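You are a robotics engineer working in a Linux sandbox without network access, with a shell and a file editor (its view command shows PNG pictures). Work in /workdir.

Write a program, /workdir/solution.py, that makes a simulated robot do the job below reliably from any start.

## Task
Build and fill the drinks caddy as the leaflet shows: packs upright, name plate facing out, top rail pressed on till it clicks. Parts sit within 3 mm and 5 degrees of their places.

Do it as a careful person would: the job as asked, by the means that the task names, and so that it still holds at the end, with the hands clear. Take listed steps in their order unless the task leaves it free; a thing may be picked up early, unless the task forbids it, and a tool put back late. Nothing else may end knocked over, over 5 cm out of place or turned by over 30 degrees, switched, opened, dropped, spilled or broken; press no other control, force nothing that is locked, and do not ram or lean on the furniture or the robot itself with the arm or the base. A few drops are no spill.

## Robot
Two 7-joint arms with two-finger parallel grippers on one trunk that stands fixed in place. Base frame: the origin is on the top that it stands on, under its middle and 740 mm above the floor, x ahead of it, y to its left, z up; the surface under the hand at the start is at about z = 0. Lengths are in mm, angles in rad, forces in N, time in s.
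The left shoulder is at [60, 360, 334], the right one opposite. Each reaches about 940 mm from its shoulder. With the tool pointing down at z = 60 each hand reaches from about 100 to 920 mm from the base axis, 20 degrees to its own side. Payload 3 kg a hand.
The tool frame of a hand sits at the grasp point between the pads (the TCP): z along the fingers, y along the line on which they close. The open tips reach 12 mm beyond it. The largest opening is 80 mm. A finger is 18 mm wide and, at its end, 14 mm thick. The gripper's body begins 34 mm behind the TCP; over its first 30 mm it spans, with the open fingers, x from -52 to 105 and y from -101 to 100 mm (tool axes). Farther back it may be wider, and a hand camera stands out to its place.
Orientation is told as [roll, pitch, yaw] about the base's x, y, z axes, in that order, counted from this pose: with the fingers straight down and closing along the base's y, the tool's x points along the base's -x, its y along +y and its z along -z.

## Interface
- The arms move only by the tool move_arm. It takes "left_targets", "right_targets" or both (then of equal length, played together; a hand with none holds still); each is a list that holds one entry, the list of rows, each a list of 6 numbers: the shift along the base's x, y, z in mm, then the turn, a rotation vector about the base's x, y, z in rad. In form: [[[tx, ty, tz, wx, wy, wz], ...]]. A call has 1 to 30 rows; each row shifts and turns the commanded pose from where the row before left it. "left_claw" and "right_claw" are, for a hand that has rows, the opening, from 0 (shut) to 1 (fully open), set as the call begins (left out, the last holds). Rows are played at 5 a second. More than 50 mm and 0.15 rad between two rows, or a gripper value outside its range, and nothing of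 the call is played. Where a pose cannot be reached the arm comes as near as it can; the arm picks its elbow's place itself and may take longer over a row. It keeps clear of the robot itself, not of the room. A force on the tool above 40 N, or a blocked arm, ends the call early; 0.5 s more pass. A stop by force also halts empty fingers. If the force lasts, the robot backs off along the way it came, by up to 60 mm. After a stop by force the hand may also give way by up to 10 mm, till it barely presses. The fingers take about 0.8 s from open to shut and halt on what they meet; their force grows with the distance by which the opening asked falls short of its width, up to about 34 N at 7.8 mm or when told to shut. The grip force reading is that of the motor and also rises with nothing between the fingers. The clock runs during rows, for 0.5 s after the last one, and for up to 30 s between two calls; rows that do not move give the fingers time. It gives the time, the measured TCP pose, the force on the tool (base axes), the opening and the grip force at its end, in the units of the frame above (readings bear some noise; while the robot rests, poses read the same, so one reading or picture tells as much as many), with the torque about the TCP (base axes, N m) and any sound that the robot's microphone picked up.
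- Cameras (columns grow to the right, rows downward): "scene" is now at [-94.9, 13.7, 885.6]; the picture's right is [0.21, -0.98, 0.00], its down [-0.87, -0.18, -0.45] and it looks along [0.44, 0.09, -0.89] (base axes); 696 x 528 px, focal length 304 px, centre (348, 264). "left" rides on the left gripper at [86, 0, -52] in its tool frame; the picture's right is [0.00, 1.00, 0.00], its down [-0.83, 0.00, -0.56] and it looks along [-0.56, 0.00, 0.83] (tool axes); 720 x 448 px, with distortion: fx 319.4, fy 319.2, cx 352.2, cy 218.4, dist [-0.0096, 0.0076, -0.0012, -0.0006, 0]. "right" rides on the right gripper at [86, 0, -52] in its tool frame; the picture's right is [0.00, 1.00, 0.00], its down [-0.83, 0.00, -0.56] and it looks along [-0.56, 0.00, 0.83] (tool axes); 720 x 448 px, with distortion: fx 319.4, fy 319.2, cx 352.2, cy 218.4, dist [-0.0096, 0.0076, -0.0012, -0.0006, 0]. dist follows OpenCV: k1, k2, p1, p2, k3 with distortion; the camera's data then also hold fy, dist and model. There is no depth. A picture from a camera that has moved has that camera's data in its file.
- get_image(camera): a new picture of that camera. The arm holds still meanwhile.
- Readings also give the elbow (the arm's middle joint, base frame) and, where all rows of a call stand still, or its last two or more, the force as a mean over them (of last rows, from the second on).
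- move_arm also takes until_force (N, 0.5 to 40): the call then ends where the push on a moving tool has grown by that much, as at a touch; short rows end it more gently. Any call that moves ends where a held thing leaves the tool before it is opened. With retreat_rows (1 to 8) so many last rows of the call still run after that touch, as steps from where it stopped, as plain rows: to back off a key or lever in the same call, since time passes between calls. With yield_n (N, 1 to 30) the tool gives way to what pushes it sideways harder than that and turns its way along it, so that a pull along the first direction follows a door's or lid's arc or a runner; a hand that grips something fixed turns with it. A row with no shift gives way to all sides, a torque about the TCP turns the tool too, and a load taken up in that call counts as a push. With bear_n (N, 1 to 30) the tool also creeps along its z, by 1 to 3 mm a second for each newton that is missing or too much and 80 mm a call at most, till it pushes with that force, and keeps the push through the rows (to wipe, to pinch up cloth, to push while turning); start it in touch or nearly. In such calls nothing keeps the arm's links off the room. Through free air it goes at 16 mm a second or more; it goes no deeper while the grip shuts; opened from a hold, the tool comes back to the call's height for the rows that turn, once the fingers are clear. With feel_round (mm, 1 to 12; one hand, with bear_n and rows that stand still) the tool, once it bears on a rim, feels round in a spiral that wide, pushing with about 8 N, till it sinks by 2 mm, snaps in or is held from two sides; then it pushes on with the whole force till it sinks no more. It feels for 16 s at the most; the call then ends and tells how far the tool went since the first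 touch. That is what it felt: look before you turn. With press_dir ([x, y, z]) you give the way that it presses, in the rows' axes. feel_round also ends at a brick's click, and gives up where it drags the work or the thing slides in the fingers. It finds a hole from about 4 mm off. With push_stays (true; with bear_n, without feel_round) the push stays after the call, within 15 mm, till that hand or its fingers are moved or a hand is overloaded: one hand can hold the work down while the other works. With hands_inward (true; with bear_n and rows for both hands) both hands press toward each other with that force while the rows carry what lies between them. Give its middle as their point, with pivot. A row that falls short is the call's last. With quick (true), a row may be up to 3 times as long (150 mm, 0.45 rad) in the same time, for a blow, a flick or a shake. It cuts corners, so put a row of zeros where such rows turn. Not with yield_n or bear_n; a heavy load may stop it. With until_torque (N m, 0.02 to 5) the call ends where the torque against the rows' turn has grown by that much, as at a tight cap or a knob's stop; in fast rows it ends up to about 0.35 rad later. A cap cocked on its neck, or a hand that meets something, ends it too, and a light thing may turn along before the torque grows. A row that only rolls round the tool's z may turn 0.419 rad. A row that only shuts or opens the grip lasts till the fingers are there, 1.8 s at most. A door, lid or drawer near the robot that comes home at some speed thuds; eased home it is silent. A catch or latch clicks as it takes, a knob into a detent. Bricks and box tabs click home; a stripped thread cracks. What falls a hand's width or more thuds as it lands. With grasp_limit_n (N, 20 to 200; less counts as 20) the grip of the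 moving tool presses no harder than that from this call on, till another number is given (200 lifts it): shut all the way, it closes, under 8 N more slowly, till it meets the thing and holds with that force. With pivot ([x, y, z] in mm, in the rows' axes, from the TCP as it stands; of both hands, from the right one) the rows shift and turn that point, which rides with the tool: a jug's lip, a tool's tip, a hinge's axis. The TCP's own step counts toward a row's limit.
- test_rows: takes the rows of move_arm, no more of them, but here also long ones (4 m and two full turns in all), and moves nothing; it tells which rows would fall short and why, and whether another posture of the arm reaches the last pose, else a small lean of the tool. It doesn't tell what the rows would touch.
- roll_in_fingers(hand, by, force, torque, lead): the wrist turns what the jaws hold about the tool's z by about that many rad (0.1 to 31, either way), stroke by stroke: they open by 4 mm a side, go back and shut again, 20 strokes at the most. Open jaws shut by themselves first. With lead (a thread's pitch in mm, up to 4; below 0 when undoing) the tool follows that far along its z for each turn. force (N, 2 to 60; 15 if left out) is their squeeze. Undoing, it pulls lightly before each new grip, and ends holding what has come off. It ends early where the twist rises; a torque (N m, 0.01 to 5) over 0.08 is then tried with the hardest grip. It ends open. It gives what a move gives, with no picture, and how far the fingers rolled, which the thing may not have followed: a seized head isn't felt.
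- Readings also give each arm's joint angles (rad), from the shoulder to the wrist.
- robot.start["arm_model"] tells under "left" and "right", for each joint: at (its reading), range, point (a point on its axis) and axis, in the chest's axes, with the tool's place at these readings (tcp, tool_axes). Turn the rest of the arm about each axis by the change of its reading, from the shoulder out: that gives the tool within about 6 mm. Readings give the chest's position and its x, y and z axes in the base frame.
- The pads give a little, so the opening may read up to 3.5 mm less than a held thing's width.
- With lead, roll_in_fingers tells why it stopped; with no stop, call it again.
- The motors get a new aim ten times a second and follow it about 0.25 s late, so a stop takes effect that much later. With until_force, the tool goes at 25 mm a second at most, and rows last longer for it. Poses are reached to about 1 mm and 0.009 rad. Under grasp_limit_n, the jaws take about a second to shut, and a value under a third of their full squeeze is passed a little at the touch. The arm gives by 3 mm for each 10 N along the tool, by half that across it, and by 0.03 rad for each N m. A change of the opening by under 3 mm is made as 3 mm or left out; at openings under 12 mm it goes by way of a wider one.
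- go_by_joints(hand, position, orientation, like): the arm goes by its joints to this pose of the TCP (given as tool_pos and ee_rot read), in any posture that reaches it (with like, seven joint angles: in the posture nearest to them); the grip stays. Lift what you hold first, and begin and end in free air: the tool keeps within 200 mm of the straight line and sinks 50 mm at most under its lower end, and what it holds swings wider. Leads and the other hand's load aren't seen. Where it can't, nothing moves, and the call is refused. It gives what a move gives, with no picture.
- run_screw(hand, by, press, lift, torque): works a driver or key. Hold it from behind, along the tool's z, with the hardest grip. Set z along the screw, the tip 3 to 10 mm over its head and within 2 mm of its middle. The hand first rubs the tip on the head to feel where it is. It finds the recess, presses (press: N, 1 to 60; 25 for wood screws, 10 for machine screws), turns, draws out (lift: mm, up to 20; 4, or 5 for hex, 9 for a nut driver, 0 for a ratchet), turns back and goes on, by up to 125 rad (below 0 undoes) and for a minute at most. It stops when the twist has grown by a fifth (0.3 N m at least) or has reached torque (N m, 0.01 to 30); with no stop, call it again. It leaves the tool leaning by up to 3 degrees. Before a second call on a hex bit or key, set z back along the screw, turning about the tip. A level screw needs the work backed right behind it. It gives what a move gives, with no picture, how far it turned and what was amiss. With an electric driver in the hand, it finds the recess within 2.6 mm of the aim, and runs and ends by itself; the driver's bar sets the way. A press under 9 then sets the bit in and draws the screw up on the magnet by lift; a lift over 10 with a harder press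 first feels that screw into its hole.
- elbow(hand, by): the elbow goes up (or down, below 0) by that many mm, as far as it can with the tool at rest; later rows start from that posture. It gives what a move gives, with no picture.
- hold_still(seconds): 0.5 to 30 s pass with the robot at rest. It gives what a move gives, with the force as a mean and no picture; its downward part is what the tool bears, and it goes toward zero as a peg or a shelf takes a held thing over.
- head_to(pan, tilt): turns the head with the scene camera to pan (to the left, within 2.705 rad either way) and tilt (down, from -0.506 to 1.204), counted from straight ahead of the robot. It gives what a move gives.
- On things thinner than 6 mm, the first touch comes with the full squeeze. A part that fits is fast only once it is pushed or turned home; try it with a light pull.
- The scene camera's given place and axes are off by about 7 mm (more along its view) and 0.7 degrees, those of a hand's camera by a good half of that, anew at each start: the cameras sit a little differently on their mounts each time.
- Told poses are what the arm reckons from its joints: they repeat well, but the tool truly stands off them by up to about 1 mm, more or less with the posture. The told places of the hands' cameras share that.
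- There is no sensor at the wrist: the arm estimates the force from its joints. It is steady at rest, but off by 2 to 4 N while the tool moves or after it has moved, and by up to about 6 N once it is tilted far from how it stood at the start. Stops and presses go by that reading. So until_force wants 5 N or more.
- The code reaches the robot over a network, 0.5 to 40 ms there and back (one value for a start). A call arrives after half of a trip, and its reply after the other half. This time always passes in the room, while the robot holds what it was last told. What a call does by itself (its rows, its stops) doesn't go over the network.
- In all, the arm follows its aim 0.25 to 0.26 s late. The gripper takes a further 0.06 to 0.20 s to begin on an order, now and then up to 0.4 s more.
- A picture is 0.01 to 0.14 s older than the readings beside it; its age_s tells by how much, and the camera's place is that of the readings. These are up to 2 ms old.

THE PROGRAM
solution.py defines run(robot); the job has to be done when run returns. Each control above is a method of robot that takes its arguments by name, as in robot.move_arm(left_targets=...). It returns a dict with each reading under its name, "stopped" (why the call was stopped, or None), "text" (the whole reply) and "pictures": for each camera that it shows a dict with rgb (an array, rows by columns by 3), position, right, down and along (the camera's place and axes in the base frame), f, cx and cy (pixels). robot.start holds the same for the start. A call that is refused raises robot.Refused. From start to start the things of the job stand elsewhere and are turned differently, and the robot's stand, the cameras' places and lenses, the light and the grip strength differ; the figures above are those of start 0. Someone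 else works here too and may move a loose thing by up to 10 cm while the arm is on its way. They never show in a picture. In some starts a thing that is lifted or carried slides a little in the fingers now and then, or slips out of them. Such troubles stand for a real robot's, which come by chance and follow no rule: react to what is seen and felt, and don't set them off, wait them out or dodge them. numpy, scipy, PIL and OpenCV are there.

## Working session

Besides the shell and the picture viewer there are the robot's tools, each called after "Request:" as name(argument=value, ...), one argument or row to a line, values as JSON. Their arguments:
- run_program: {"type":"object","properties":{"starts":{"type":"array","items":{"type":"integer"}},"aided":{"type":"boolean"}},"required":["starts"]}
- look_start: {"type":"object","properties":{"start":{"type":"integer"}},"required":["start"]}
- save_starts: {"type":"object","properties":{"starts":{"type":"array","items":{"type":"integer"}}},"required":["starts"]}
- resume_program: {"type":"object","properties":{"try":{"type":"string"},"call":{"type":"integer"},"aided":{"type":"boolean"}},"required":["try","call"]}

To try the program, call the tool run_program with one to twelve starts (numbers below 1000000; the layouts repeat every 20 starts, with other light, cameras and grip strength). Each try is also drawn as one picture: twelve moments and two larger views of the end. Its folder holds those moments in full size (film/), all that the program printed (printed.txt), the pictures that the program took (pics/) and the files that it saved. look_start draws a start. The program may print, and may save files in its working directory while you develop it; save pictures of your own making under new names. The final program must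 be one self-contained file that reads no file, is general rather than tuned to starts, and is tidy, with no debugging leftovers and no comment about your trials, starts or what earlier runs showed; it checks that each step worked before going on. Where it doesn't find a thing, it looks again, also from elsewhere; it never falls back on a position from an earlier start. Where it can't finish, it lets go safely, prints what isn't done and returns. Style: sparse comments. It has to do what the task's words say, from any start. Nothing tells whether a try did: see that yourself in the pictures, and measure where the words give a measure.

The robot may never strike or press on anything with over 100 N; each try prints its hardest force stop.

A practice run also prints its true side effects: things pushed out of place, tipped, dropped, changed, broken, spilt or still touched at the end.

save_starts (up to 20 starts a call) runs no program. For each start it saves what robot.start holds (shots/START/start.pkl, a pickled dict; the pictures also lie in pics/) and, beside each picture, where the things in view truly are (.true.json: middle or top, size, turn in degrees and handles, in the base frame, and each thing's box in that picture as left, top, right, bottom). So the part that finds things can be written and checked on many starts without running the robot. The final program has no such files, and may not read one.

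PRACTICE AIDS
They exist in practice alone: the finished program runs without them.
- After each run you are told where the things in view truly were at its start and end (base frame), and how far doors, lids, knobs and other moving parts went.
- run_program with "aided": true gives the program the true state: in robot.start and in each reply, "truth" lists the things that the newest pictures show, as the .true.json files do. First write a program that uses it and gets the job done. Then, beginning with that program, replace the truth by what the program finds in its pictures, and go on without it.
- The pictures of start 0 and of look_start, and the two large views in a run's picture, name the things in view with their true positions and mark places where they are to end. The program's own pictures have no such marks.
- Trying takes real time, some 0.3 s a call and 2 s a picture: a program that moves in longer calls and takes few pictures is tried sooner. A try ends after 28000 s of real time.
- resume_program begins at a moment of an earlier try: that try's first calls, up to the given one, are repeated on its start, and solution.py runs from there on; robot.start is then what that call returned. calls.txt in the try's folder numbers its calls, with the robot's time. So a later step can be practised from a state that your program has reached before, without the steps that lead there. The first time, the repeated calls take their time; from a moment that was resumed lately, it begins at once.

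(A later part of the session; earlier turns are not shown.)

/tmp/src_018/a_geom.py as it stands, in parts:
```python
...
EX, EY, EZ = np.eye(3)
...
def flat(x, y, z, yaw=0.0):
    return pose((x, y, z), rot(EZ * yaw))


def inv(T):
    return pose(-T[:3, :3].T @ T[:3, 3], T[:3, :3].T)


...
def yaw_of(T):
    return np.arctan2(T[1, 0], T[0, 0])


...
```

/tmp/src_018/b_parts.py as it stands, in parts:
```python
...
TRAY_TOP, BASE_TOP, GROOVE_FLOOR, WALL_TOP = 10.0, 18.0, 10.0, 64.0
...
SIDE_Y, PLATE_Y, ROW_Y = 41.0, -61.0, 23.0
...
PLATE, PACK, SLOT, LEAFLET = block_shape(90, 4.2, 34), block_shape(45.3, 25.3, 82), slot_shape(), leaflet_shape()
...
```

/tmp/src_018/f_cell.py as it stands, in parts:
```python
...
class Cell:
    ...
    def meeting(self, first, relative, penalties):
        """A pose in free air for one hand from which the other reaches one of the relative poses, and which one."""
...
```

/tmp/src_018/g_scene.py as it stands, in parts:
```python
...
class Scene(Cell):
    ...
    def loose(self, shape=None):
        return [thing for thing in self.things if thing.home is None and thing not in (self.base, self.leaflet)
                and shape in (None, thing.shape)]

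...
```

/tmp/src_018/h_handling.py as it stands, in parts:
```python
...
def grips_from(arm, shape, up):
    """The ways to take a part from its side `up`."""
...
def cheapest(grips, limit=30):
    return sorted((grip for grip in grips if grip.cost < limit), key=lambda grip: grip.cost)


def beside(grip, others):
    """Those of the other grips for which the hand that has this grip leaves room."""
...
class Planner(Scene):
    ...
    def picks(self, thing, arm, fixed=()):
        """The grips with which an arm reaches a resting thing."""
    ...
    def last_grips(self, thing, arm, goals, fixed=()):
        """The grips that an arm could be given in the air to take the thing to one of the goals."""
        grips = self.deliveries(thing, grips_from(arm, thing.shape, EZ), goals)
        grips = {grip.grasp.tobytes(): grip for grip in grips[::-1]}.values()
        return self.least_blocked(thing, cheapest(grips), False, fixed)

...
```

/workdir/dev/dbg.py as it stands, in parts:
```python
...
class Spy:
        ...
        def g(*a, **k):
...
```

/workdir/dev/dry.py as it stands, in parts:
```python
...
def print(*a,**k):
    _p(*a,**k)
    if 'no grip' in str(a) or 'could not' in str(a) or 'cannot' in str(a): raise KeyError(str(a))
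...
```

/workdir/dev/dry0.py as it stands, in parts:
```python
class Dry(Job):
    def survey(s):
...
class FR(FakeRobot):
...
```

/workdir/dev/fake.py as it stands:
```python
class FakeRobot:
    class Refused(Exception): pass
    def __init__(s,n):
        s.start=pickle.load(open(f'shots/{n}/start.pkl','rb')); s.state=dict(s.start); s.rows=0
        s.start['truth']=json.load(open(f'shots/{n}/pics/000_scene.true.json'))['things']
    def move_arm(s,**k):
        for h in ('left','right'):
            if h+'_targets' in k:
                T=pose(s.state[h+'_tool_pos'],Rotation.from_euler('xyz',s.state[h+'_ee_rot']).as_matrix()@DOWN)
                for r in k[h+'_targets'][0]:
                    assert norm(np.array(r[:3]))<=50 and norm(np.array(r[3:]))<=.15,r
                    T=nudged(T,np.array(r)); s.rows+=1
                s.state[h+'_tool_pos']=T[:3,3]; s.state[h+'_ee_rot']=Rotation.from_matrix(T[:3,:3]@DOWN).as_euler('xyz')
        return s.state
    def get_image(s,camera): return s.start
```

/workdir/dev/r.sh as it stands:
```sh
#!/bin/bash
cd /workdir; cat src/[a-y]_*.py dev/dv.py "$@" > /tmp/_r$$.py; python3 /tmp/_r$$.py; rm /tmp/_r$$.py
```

```bash
cd /workdir && cat dev/dv.py | head -40; cat > /tmp/t.py <<'E'
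r=FR(5); j=Dry(r); j.n=5; j.log=[]; j.alt=0; j.flip=1; j.survey()
from collections import Counter
pl=j.loose(PLATE)[0]; print(pl.T[:3,3],np.degrees(yaw_of(pl.T)))
pl.T=flat(307,-302,10,np.radians(86.7))
goals=j.goals([flat(0, PLATE_Y, GROOVE_FLOOR)]); print(goals[0][:3,3],np.degrees(yaw_of(goals[0])))
def S(g): 
    return '%s x%d z%d dir(%.1f,%.1f) cam%+.0f c%.1f'%(g.arm.side[0],g.grasp[0,3],g.grasp[2,3],g.grasp[0,2],g.grasp[2,2],np.sign(g.grasp[0,0]),g.cost)
for arm in j.arms.values():
    print('picks',arm.side,[S(g) for g in j.picks(pl,arm)][:60:2])
    print('last',arm.side,[(S(g),len(b)) for g,b in j.last_grips(pl,arm,goals)][:30])
E
dev/r.sh dev/fake.py dev/dry0.py /tmp/t.py
```

```text
import json,glob,os,sys,pickle,time
from PIL import Image
np.set_printoptions(precision=3,suppress=True,linewidth=170)
class FakeArm:
    def __init__(s,start,hand):
        p=start['pictures'][hand]
        ax=Rotation.from_matrix(np.array([p[k] for k in ('right','down','along')]).T).as_matrix()
        tool=pose(start[hand+'_tool_pos'],Rotation.from_euler('xyz',start[hand+'_ee_rot']).as_matrix()@np.diag([-1.,1,-1]))
        s.mount=inv(tool)@pose(p['position'],ax); s.mount_error=np.eye(4); s.width=80.; s.doubt=6.; s.name=hand
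def loadpic(f):
    d=json.load(open(f.replace('.png','.json'))); d['rgb']=np.array(Image.open(f).convert('RGB')); return d
def getview(run,i,arms,width=80):
    f=glob.glob(f'{run}/pics/{i:03d}_[lr]*.png')[0]; h=f.split('_')[-1][:-4]
    arms[h].width=width
    v=View(loadpic(f),arms[h]); v.file=f; return v
def draw(v,items,scale=2,screens=(),gamma=0.8,crop=None):
    im=(255*(v.rgb/255)**gamma).astype(np.uint8); im=cv2.resize(im,None,fx=scale,fy=scale,interpolation=cv2.INTER_CUBIC)
    for shape,T in items:
        E=Edges(v,shape,T,4,screens)
        if not E.count: continue
        off,r=E.match(1.5); ed=shape.outline(apply(inv(T),v.camera[:3,3]))
        for k,o,rr in zip(E.index,off,r):
            uv=(v.project(apply(T,ed[k,:6].reshape(2,3)))+.5)*scale-.5
            col=(0,255,0) if abs(o)<0.7 and rr>.3 else (255,255,0) if abs(o)<1.5 and rr>.3 else (255,0,0)
            m=uv.mean(0); uv=m+(uv-m)*0.6
            cv2.line(im,tuple((uv[0]*16).astype(int)),tuple((uv[1]*16).astype(int)),col,1,cv2.LINE_AA,4)
    return np.ascontiguousarray(im[::-1,::-1])
def save(ims,f='v/a.png',cols=2):
    h=max(i.shape[0] for i in ims); w=max(i.shape[1] for i in ims)
    M=np.zeros((h*((len(ims)+cols-1)//cols),w*cols,3),np.uint8)
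    for k,i in enumerate(ims): M[(k//cols)*h:(k//cols)*h+i.shape[0],(k%cols)*w:(k%cols)*w+i.shape[1]]=i
    Image.fromarray(M).save(f)
[ 309. -303.   10.] -93.0
[208.165 145.151  10.   ] -157.0
picks left []
last left [('l x0 z27 dir(0.6,-0.8) cam+1 c0.9', 0), ('l x0 z31 dir(0.6,-0.8) cam+1 c1.3', 0), ('l x0 z27 dir(0.4,-0.9) cam+1 c1.5', 0), ('l x0 z27 dir(0.4,-0.9) cam-1 c1.5', 0), ('l x-16 z27 dir(0.6,-0.8) cam+1 c1.6', 0), ('l x-16 z27 dir(0.4,-0.9) cam+1 c1.7', 0), ('l x-16 z27 dir(0.4,-0.9) cam-1 c1.7', 0), ('l x16 z27 dir(0.6,-0.8) cam+1 c1.8', 0), ('l x0 z31 dir(0.4,-0.9) cam+1 c1.9', 0), ('l x0 z31 dir(0.4,-0.9) cam-1 c1.9', 0), ('l x-16 z31 dir(0.6,-0.8) cam+1 c2.0', 0), ('l x-32 z27 dir(0.4,-0.9) cam+1 c2.0', 0), ('l x-32 z27 dir(0.4,-0.9) cam-1 c2.0', 0), ('l x-16 z31 dir(0.4,-0.9) cam+1 c2.1', 0), ('l x-16 z31 dir(0.4,-0.9) cam-1 c2.1', 0), ('l x16 z27 dir(0.7,-0.7) cam+1 c2.1', 0), ('l x16 z31 dir(0.6,-0.8) cam+1 c2.2', 0), ('l x-32 z31 dir(0.4,-0.9) cam+1 c2.4', 0), ('l x-32 z31 dir(0.4,-0.9) cam-1 c2.4', 0), ('l x16 z31 dir(0.7,-0.7) cam+1 c2.5', 0), ('l x16 z27 dir(0.4,-0.9) cam+1 c2.7', 0), ('l x16 z27 dir(0.4,-0.9) cam-1 c2.7', 0), ('l x32 z27 dir(0.6,-0.8) cam+1 c2.8', 0), ('l x-16 z27 dir(0.2,-1.0) cam+1 c2.8', 0), ('l x-16 z27 dir(0.2,-1.0) cam-1 c2.8', 0), ('l x32 z27 dir(0.7,-0.7) cam+1 c2.8', 0), ('l x-32 z27 dir(0.2,-1.0) cam+1 c2.9', 0), ('l x-32 z27 dir(0.2,-1.0) cam-1 c2.9', 0), ('l x16 z31 dir(0.4,-0.9) cam+1 c3.1', 0), ('l x16 z31 dir(0.4,-0.9) cam-1 c3.1', 0)]
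picks right ['r x0 z27 dir(-0.4,-0.9) cam-1 c1.8', 'r x0 z31 dir(-0.6,-0.8) cam-1 c2.2', 'r x16 z31 dir(-0.4,-0.9) cam-1 c2.4', 'r x-16 z27 dir(-0.4,-0.9) cam-1 c3.0', 'r x32 z27 dir(-0.2,-1.0) cam-1 c3.4', 'r x32 z31 dir(-0.2,-1.0) cam-1 c3.7', 'r x-32 z31 dir(-0.6,-0.8) cam-1 c3.8', 'r x-32 z27 dir(-0.4,-0.9) cam-1 c4.2', 'r x-32 z31 dir(-0.4,-0.9) cam-1 c4.7', 'r x-32 z27 dir(0.6,-0.8) cam-1 c4.8']
last right [('r x0 z27 dir(0.6,-0.8) cam+1 c2.1', 0), ('r x-16 z27 dir(0.6,-0.8) cam+1 c2.3', 0), ('r x0 z31 dir(0.6,-0.8) cam+1 c2.5', 0), ('r x-16 z31 dir(0.6,-0.8) cam+1 c2.7', 0), ('r x16 z27 dir(0.7,-0.7) cam+1 c2.9', 0), ('r x-32 z27 dir(0.4,-0.9) cam+1 c3.3', 0), ('r x-32 z27 dir(0.4,-0.9) cam-1 c3.3', 0), ('r x16 z31 dir(0.7,-0.7) cam+1 c3.3', 0), ('r x16 z27 dir(0.6,-0.8) cam+1 c3.3', 0), ('r x-32 z31 dir(0.4,-0.9) cam+1 c3.7', 0), ('r x-32 z31 dir(0.4,-0.9) cam-1 c3.7', 0), ('r x16 z31 dir(0.6,-0.8) cam+1 c3.7', 0), ('r x32 z27 dir(0.7,-0.7) cam+1 c4.0', 0), ('r x32 z31 dir(0.7,-0.7) cam+1 c4.4', 0)]
```

```bash
cd /workdir && cat > /tmp/t.py <<'E'
r=FR(5); j=Dry(r); j.n=5; j.log=[]; j.alt=0; j.flip=1; j.survey()
pl=j.loose(PLATE)[0]
pl.T=flat(307,-302,10,np.radians(86.7))
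goals=j.goals([flat(0, PLATE_Y, GROOVE_FLOOR)])
def S(g): 
    return '%s x%d z%d dir(%.1f,%.1f) cam(%.0f,%.0f) c%.1f'%(g.arm.side[0],g.grasp[0,3],g.grasp[2,3],g.grasp[0,2],g.grasp[2,2],g.grasp[0,0],g.grasp[2,0],g.cost)
giver,taker=j.arms['right'],j.arms['left']
own=j.picks(pl,giver)[0]; print(S(own))
giver.held,giver.grasp,giver.opening=pl,own.grasp,4.2; giver.width=3.5
back=[g for g,b in j.last_grips(pl,giver,goals)]
sides=[grip for up in (EZ, -EZ, EX, -EX) for grip in grips_from(taker, pl.shape, up)]
a=cheapest(beside(own,sides)); b=[g for g in a if beside(g,back)]
print(len(sides),len(a),len(b)); print([S(g) for g in b[:40]])
for gs in (b[:40],b,a):
    t=time.time()
    try:
        here,k=j.meeting(giver,[inv(own.grasp)@g.grasp for g in gs],[g.cost for g in gs]); print(here[:3,3],here[:3,2],S(gs[k]),time.time()-t)
    except Trouble as e: print(e)
E
dev/r.sh dev/fake.py dev/dry0.py /tmp/t.py
```

```text
r x0 z27 dir(-0.4,-0.9) cam(-1,0) c1.8
468 108 92
['l x34 z17 dir(-0.9,0.4) cam(0,1) c1.2', 'l x34 z17 dir(-0.9,0.4) cam(-0,-1) c1.2', 'l x39 z17 dir(-0.9,0.4) cam(0,1) c1.2', 'l x39 z17 dir(-0.9,0.4) cam(-0,-1) c1.2', 'l x34 z17 dir(-0.8,0.6) cam(1,1) c1.4', 'l x34 z17 dir(-0.8,0.6) cam(-1,-1) c1.4', 'l x39 z17 dir(-0.8,0.6) cam(1,1) c1.4', 'l x39 z17 dir(-0.8,0.6) cam(-1,-1) c1.4', 'l x34 z17 dir(-0.7,0.7) cam(1,1) c1.5', 'l x34 z17 dir(-0.7,0.7) cam(-1,-1) c1.5', 'l x39 z17 dir(-0.7,0.7) cam(1,1) c1.5', 'l x39 z17 dir(-0.7,0.7) cam(-1,-1) c1.5', 'l x43 z17 dir(-0.9,0.4) cam(0,1) c1.7', 'l x43 z17 dir(-0.9,0.4) cam(-0,-1) c1.7', 'l x-39 z17 dir(0.9,0.4) cam(0,-1) c1.8', 'l x-43 z17 dir(0.9,0.4) cam(0,-1) c1.8', 'l x43 z17 dir(-0.8,0.6) cam(1,1) c1.9', 'l x43 z17 dir(-0.8,0.6) cam(-1,-1) c1.9', 'l x39 z17 dir(-1.0,0.2) cam(-0,-1) c1.9', 'l x43 z17 dir(-1.0,0.2) cam(-0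,-1) c1.9', 'l x-39 z17 dir(0.8,0.6) cam(1,-1) c2.0', 'l x-39 z17 dir(0.8,0.6) cam(-1,1) c2.0', 'l x-43 z17 dir(0.8,0.6) cam(1,-1) c2.0', 'l x-43 z17 dir(0.8,0.6) cam(-1,1) c2.0', 'l x32 z7 dir(0.4,0.9) cam(1,-0) c2.1', 'l x32 z7 dir(0.4,0.9) cam(-1,0) c2.1', 'l x43 z17 dir(-0.7,0.7) cam(1,1) c2.1', 'l x43 z17 dir(-0.7,0.7) cam(-1,-1) c2.1', 'l x-39 z17 dir(0.7,0.7) cam(1,-1) c2.1', 'l x-39 z17 dir(0.7,0.7) cam(-1,1) c2.1', 'l x-43 z17 dir(0.7,0.7) cam(1,-1) c2.2', 'l x-43 z17 dir(0.7,0.7) cam(-1,1) c2.2', 'l x32 z7 dir(0.6,0.8) cam(1,-1) c2.2', 'l x32 z7 dir(0.2,1.0) cam(1,-0) c2.3', 'l x32 z7 dir(0.2,1.0) cam(-1,0) c2.3', 'l x32 z3 dir(0.4,0.9) cam(1,-0) c2.3', 'l x32 z3 dir(0.4,0.9) cam(-1,0) c2.3', 'l x32 z3 dir(0.6,0.8) cam(1,-1) c2.4', 'l x32 z7 dir(0.0,1.0) cam(1,0) c2.4', 'l x32 z7 dir(0.0,1.0) cam(-1,0) c2.4']
[ 560. -190.  200.] [ 0.247  0.962 -0.117] l x34 z17 dir(-0.9,0.4) cam(-0,-1) c1.2 1.1635162830352783
[ 560. -190.  200.] [ 0.247  0.962 -0.117] l x34 z17 dir(-0.9,0.4) cam(-0,-1) c1.2 1.1970632076263428
[ 560. -190.  200.] [ 0.247  0.962 -0.117] l x34 z17 dir(-0.9,0.4) cam(-0,-1) c1.2 1.2218413352966309
```

```bash
cd /workdir && ls && wc -l src/*.py && ls dev && cat src/a_geom.py src/b_parts.py
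```

```text
__pycache__
dev
pics
runs
shots
solution.py
src
start0
v
  179 src/a_geom.py
  180 src/b_parts.py
  223 src/c_vision.py
  203 src/d_search.py
  157 src/e_arm.py
  153 src/f_cell.py
  225 src/g_scene.py
  290 src/h_handling.py
  281 src/i_job.py
 1891 total
cal0.py
dbg.py
dr.sh
dry.py
dry0.py
ds.py
dv.py
ed.py
evb.py
evg.py
fake.py
k1.py
kin0.py
m1.py
m2.py
m3.py
m4.py
md.sh
metro.py
mk.sh
mont.py
mot0.py
mot1.py
om.py
probe.py
r.sh
run_survey.py
rv.py
t1.py
t2.py
t3.py
t4.py
t5.py
t6.py
t7.py
t8.py
t9.py
vis0.py
"""Builds and fills the drinks caddy: name plate, walls, dividers, packs, top rail."""
import copy
import itertools
from collections import namedtuple

import cv2
import numpy as np
from scipy.optimize import linear_sum_assignment
from scipy.sparse.csgraph import dijkstra
from scipy.spatial.transform import Rotation

PI = np.pi
EX, EY, EZ = np.eye(3)
CORNERS = np.array(list(itertools.product((-1.0, 1.0), repeat=3)))
GROW = np.array([[-1.0], [1.0]])


class Trouble(Exception):
    """A step did not work."""


# ---------------------------------------------------------------- geometry

def rot(vector):
    return cv2.Rodrigues(np.asarray(vector, float))[0]


def rotvec(matrix):
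    return Rotation.from_matrix(matrix).as_rotvec()


def pose(p=(0, 0, 0), R=np.eye(3)):
    T = np.eye(4)
    T[:3, :3], T[:3, 3] = R, p
    return T


def flat(x, y, z, yaw=0.0):
    return pose((x, y, z), rot(EZ * yaw))


def inv(T):
    return pose(-T[:3, :3].T @ T[:3, 3], T[:3, :3].T)


def apply(T, points):
    return np.asarray(points) @ T[:3, :3].T + T[:3, 3]


def shifted(T, by):
    return pose(T[:3, 3] + by, T[:3, :3])


def nudged(T, twist):
    """T shifted and turned about its own origin, in outer axes."""
    return pose(T[:3, 3] + twist[:3], rot(twist[3:]) @ T[:3, :3])


def twisted(poses, twists):
    """As nudged, for many twists at once."""
    moved = np.broadcast_to(poses, twists.shape[:-1] + (4, 4)).copy()
    turns = Rotation.from_rotvec(twists[..., 3:].reshape(-1, 3)).as_matrix().reshape(twists.shape[:-1] + (3, 3))
    moved[..., :3, :3], moved[..., :3, 3] = turns @ moved[..., :3, :3], moved[..., :3, 3] + twists[..., :3]
    return moved


def gap(A, B):
    """The twist that takes A to B."""
    return np.r_[B[:3, 3] - A[:3, 3], rotvec(B[:3, :3] @ A[:3, :3].T)]


def line(A, B, step=45.0, turn=0.13):
    """Evenly spaced poses after A, up to B."""
    twist = gap(A, B)
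    count = max(1, int(np.ceil(max(norm(twist[:3]) / step, norm(twist[3:]) / turn))))
    return [nudged(A, twist * (k + 1) / count) for k in range(count)]


def yaw_of(T):
    return np.arctan2(T[1, 0], T[0, 0])


def wrap(angle):
    return (angle + PI) % (2 * PI) - PI


def norm(v):
    return np.linalg.norm(v, axis=-1)


def around(middle, half):
    return middle - half, middle + half


def box(x, y, z):
    return np.array([x, y, z], float).T


def hidden(eye, points, boxes):
    """Whether a box lies between the eye and each point."""
    ray = (points - eye)[:, None, :]
    ray = np.where(np.abs(ray) < 1e-9, 1e-9, ray)
    a, b = (boxes[:, 0] - eye) / ray, (boxes[:, 1] - eye) / ray
    enter, leave = np.minimum(a, b).max(-1), np.maximum(a, b).min(-1)
    return ((enter < leave) & (leave > 0) & (enter < 1)).any(-1)


def solids(boxes, poses):
    """The boxes at each pose, as rows of middle, half sizes and axes."""
    poses = np.reshape(poses, (-1, 4, 4))
    middle = boxes.mean(1) @ poses[:, :3, :3].transpose(0, 2, 1) + poses[:, None, :3, 3]
    half = np.tile((boxes[:, 1] - boxes[:, 0]) / 2, (len(poses), 1))
    return np.c_[middle.reshape(-1, 3), half, np.repeat(poses[:, :3, :3].reshape(-1, 9), len(boxes), 0)]


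def separations(first, second, cap):
    """For each solid of the first set, its least gap to the second (below 0: overlap), or cap if that is less."""
    axes = second[:, 6:].reshape(-1, 3, 3)
    local = np.einsum("abi,bij->abj", first[:, None, :3] - second[:, :3], axes)
    i, j = np.nonzero((np.abs(local) - second[:, 3:6]).max(-1) - norm(first[:, None, 3:6]) < cap)
    a, b = first[i], second[j]
    back = a[:, 6:].reshape(-1, 3, 3).transpose(0, 2, 1)
    C = back @ axes[j]
    t = back @ (b[:, :3] - a[:, :3])[..., None]
    A, ha, hb = np.abs(C), a[:, 3:6, None], b[:, None, 3:6]
    p, q = [1, 2, 0], [2, 0, 1]
    faces = np.maximum(np.abs(t[..., 0]) - ha[..., 0] - (A * hb).sum(2),
                       np.abs((C * t).sum(1)) - hb[:, 0] - (A * ha).sum(1))
    crossed = (np.abs(t[:, q] * C[:, p] - t[:, p] * C[:, q]) - ha[:, p] * A[:, q] - ha[:, q] * A[:, p]
               - hb[..., p] * A[..., q] - hb[..., q] * A[..., p])
    crossed = np.where(A < 0.999, crossed / np.sqrt(np.maximum(1 - C ** 2, 1e-6)), -np.inf)
    least = np.full(len(first), float(cap))
    np.minimum.at(least, i, np.maximum(faces.max(1), crossed.max((1, 2))))
    return least


def separation(first, second, cap=60.0):
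    return separations(first, second, cap).min()


class Shape:
    """Solid boxes and the edges that show in a picture, in a part's own axes."""

    def __init__(self, boxes):
        self.boxes = np.array(boxes, float)
        self.lo, self.hi = self.boxes[:, 0].min(0), self.boxes[:, 1].max(0)
        self.edges, self.posts = np.zeros((0, 13)), []

    def edge(self, a, b, face, other, bright=0):
        """An edge between two faces; bright is 1 where `face` is the brighter side, -1 where darker."""
        a, b = np.array(a, float), np.array(b, float)
        cuts = np.linspace(a, b, int(np.ceil(norm(b - a) / 12)) + 1)
        rows = [np.r_[p, q, face, other, bright] for p, q in zip(cuts, cuts[1:])]
        self.edges = np.vstack([self.edges, rows])

    def rim(self, x, y, z, up=1, hole=False, bright=0, trim=0.8):
        """The four edges round a level rectangle."""
        out = -1 if hole else 1
        for i, s in enumerate((-out, out)):
            self.edge((x[0] + trim, y[i], z), (x[1] - trim, y[i], z), up * EZ, s * EY, bright)
            self.edge((x[i], y[0] + trim, z), (x[i], y[1] - trim, z), up * EZ, s * EX, bright)

    def uprights(self, x, y, z, notch=False):
        for (i, sx), (j, sy) in itertools.product(enumerate((-1, 1)), repeat=2):
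            self.edge((x[i], y[j], z[0]), (x[i], y[j], z[1]), sy * EY, (-sx if notch else sx) * EX)

    def outline(self, eye):
        """The edges, and the flanks of the dark round posts as seen from eye."""
        rows = [self.edges]
        for x, radius, z0, z1 in self.posts:
            toward = np.r_[eye[0] - x, eye[1], 0]
            near = min(radius / norm(toward), 0.9)
            toward /= norm(toward)
            cuts = np.linspace(z0, z1, int((z1 - z0) / 12) + 2)
            for side in (-1, 1):
                out = toward * near + side * np.cross(EZ, toward) * np.sqrt(1 - near ** 2)
                p = x * EX + radius * out
                rows.append([np.r_[p + a * EZ, p + b * EZ, toward, out, -1] for a, b in zip(cuts, cuts[1:])])
        return np.vstack(rows)


# ---------------------------------------------------------------- parts (mm; x along the part, z up from its foot)

TRAY_TOP, BASE_TOP, GROOVE_FLOOR, WALL_TOP = 10.0, 18.0, 10.0, 64.0
FLOORS = (0, TRAY_TOP, BASE_TOP)
SIDE_Y, PLATE_Y, ROW_Y = 41.0, -61.0, 23.0
NOTCH_X = (-112.0, -56.0, 0.0, 56.0, 112.0)
CELL_X = (-84.0, -28.0, 28.0, 84.0)
PEG_X, PEG_HEIGHT, NOTCH_DEPTH, NOTCH_HALF, BEVEL = 84.0, 14.0, 23.2, 3.6, 1.5
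BACK_ROW = ("berry", "coffee", "chai", "malt")
FRONT_ROW = ("orange", "cocoa", "lemon", "mint")
TINTS = {"berry": (0.34, 0.26), "coffee": (0.10, -0.17), "chai": (0.81, -0.23), "malt": (-0.20, 0.25),
         "orange": (0.49, -0.87), "cocoa": (0.41, -0.37), "lemon": (0.17, -1.14), "mint": (-0.29, -0.47)}


def slot_shape():
    shape = Shape([box((-138, 138), (-70, 70), (0, BASE_TOP))])
    shape.rim(around(0, 45.5), around(PLATE_Y, 2.65), BASE_TOP, hole=True, bright=1)
    return shape


def base_shape():
    shape = slot_shape()
    shape.rim((-138, 138), (-70, 70), BASE_TOP)
    for y, half in ((-SIDE_Y, 3.75), (0, 8.75), (SIDE_Y, 3.75)):
        shape.rim(around(0, 127.75), around(y, half), BASE_TOP, hole=True, bright=1)
    return shape


def leaflet_shape():
    shape = Shape([box((-210, 210), (0, 4), (0, 297))])
    for side in (-1, 1):
        shape.edge((210 * side, 0, 3), (210 * side, 0, 294), -EY, side * EX, bright=1)
    shape.edge((-208, 0, 297), (208, 0, 297), -EY, EZ, bright=1)
    shape.edge((-208, 0, 0), (208, 0, 0), -EY, -EZ)
    return shape


def block_shape(length, thickness, height):
    x, y = around(0, length / 2), around(0, thickness / 2)
    shape = Shape([box(x, y, (0, height))])
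    shape.rim(x, y, height)
    shape.rim(x, y, 0, up=-1)
    shape.uprights(x, y, (1, height - 1))
    return shape


def wall_shape(thickness, pegs=()):
    y, top = around(0, thickness / 2), WALL_TOP - GROOVE_FLOOR
    floor = top - NOTCH_DEPTH
    ends = [-127] + [x + s * NOTCH_HALF for x in NOTCH_X for s in (-1, 1)] + [127]
    teeth = list(zip(ends[::2], ends[1::2]))
    shape = Shape([box((-127, 127), y, (0, floor))] + [box(x, y, (floor, top)) for x in teeth]
                  + [box(around(x, 4), (-4, 4), (top, top + PEG_HEIGHT)) for x in pegs])
    for x in teeth:
        shape.rim(np.where(np.abs(x) < 127, x + np.array([BEVEL, -BEVEL]), x), y, top)
    for x in NOTCH_X:
        for s in (-1, 1):
            lip = x + s * NOTCH_HALF
            shape.edge((lip, y[0] + 0.8, top - BEVEL), (lip, y[1] - 0.8, top - BEVEL), (EZ - s * EX) / np.sqrt(2), -s * EX)
        shape.uprights(around(x, NOTCH_HALF), y, (floor + 1, top - 2), notch=True)
        for side in y:
            shape.edge((x - 3, side, floor), (x + 3, side, floor), EZ, np.sign(side) * EY)
    shape.uprights((-127, 127), y, (9, top - 2))
    shape.posts = [(x, 3.95, top + 2, top + PEG_HEIGHT - 2) for x in pegs]
    return shape


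def divider_shape():
    y, top = (-3, 3), WALL_TOP - BASE_TOP
    notches = [around(-SIDE_Y, NOTCH_HALF), around(0, 5 + NOTCH_HALF), around(SIDE_Y, NOTCH_HALF)]
    ends = [-53, *np.ravel(notches), 53]
    shape = Shape([box((-53, 53), y, (NOTCH_DEPTH, top))]
                  + [box(x, y, (0, NOTCH_DEPTH)) for x in zip(ends[::2], ends[1::2])])
    bevelled = around(0, 52.85), around(0, 2.85)
    shape.rim(*bevelled, top - 0.15)
    shape.uprights(*bevelled, (1, top - 1))
    for side in (-1, 1):
        shape.edge((52.85 * side, -2.2, 0.15), (52.85 * side, 2.2, 0.15), side * EX, -EZ)
    for x in notches:
        shape.uprights(x, y, (10, NOTCH_DEPTH - 1), notch=True)
        for side in y:
            shape.edge((x[0] + 1, side, NOTCH_DEPTH), (x[1] - 1, side, NOTCH_DEPTH), -EZ, np.sign(side) * EY)
    return shape


def rail_shape():
    x, y, z = around(0, 93.4), around(0, 7.6), (58.0, 72.4)
    shape = Shape([box(x, y, z)] + [box(around(s * PEG_X, 6), (-6, 6), (0, z[0])) for s in (-1, 1)])
    shape.rim(x, y, z[1], trim=2)
    shape.rim(x, y, z[0], up=-1, trim=2)
    shape.uprights(x, y, (z[0] + 2, z[1] - 2))
    for s in (-1, 1):
        shape.posts.append((s * PEG_X, 7.9, 3, z[0] - 3))
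        for angle in np.arange(8) * PI / 4:
            out = rot(EZ * angle) @ EX
            middle, half = s * PEG_X * EX + 7.7 * out, 2.2 * np.cross(EZ, out)
            shape.edge(middle - half, middle + half, -EZ, out)
    return shape


def built_shape(parts):
    """The base with the edges of the given (shape, pose) parts added, and without the rims that they fill."""
    built = Shape(BASE.boxes)
    built.edges = BASE.edges
    for shape, T in parts:
        local = apply(inv(T), (built.edges[:, :3] + built.edges[:, 3:6]) / 2)
        covered = ((local > shape.lo - 1.5) & (local < shape.hi + 1.5)).all(1) & (built.edges[:, 12] > 0)
        e = shape.edges
        added = np.c_[apply(T, e[:, :3]), apply(T, e[:, 3:6]), e[:, 6:9] @ T[:3, :3].T, e[:, 9:12] @ T[:3, :3].T, e[:, 12]]
        built.edges = np.vstack([built.edges[~covered], added])
    return built


BASE, SIDE, MIDDLE = base_shape(), wall_shape(6), wall_shape(16, (-PEG_X, PEG_X))
DIVIDER, RAIL = divider_shape(), rail_shape()
PLATE, PACK, SLOT, LEAFLET = block_shape(90, 4.2, 34), block_shape(45.3, 25.3, 82), slot_shape(), leaflet_shape()
TRAY = Shape([box((-141, 141), (-141, 141), (0, TRAY_TOP))])
RESTS = (np.eye(3), rot(EX * PI / 2), rot(EY * PI / 2))
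ABOUT_FACE, HEAD_DOWN = flat(0, 0, 0, PI), pose((0, 0, 82), rot(EY * PI))
LEAFLET_LEAN, LEAFLET_X = np.radians(30), 492.0

# The hand in the tool's axes: palm, body, camera, the box opposite it, wrist.
HAND = np.array([box((-20, 20), (-101, 101), (-58, -34)), box((-31, 31), (-103, 103), (-105, -58)),
                 box((20, 106), (-18, 18), (-95, -36)), box((-53, -20), (-20, 20), (-90, -34)),
                 box((-52, 52), (-52, 52), (-165, -105)), box((-70, 70), (-70, 70), (-290, -165))])

# The room: table, back wall, shelf, the robot's camera mast with its foot, and its two round columns.
ROOM = np.array([box((-200, 900), (-1200, 1200), (-100, 0)), box((728, 900), (-1200, 1200), (0, 900)),
                 box((425, 900), (-1200, 1200), (640, 900)),
                 box((-120, 12), (-18, 18), (0, 900)), box((-120, 69), (-27, 27), (0, 104)), box((-60, 60), (-55, 55), (0, 60)),
                 *(box((-100, x), around(y, half), (0, 400)) for y in (-360, 360) for x, half in ((135, 35), (120, 62), (98, 80)))])


def finger_boxes(width):
    """Both fingers in the tool's axes, as stacked boxes."""
    steps = ((12, 2, 0, 15), (2, -7, 0, 18), (-7, -20, 7, 23), (-20, -40, 10, 27))
    return np.array([box((-10, 10), sorted((s * (width / 2 + inner), s * (width / 2 + outer))), (z1, z0))
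                     for s in (-1, 1) for z0, z1, inner, outer in steps])


def pads_shape(width):
    """The edges of the dark pads that the hand's camera sees, in the tool's axes."""
    shape, w = Shape([box((0, 1), (0, 1), (-200, -199))]), width / 2
    for s in (-1, 1):
        shape.edge((8.25, s * (w + 1), 9.2), (8.25, s * (w + 7), 9.2), EX, EZ, -1)
        shape.edge((-8.25, s * (w + 1), -6.4), (-8.25, s * (w + 6), -6.4), -EZ, -EX, -1)
        shape.edge((8.25, s * (w + 9.45), -4.5), (8.25, s * (w + 9.45), 7), EX, s * EY, -1)
        shape.edge((6, s * (w + 7.93), -6.4), (-6, s * (w + 7.93), -6.4), -EZ, s * EY, -1)
    return shape


def hand(poses, width):
    return solids(np.vstack([HAND, finger_boxes(width)]), poses)


def levelled(shape, T):
    """T laid exactly on the floor that it nearly rests on, if there is one."""
    k = np.abs(T[2, :3]).argmax()
    tilt = np.cross(T[:3, k] * np.sign(T[2, k]), EZ)
    middle = (shape.lo + shape.hi) / 2
    level = nudged(T @ pose(middle), np.r_[0, 0, 0, tilt]) @ pose(-middle)
    lift = min(np.array(FLOORS) - apply(level, [shape.lo, shape.hi])[:, 2].min(), key=abs)
    return shifted(level, EZ * lift) if abs(lift) < 2.5 and norm(tilt) < 0.03 else T


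class Thing:
    def __init__(self, name, shape, T):
        self.name, self.shape, self.T = name, shape, T
        self.home, self.lost, self.missed = None, False, []

    @property
    def middle(self):
        return apply(self.T, (self.shape.lo + self.shape.hi) / 2)

    @property
    def boxes(self):
        """The room that it claims. A pack in its cell yields a little to a finger's back."""
        return self.shape.boxes - GROW * EY * 4.4 * (self.shape is PACK and self.home is not None)
```

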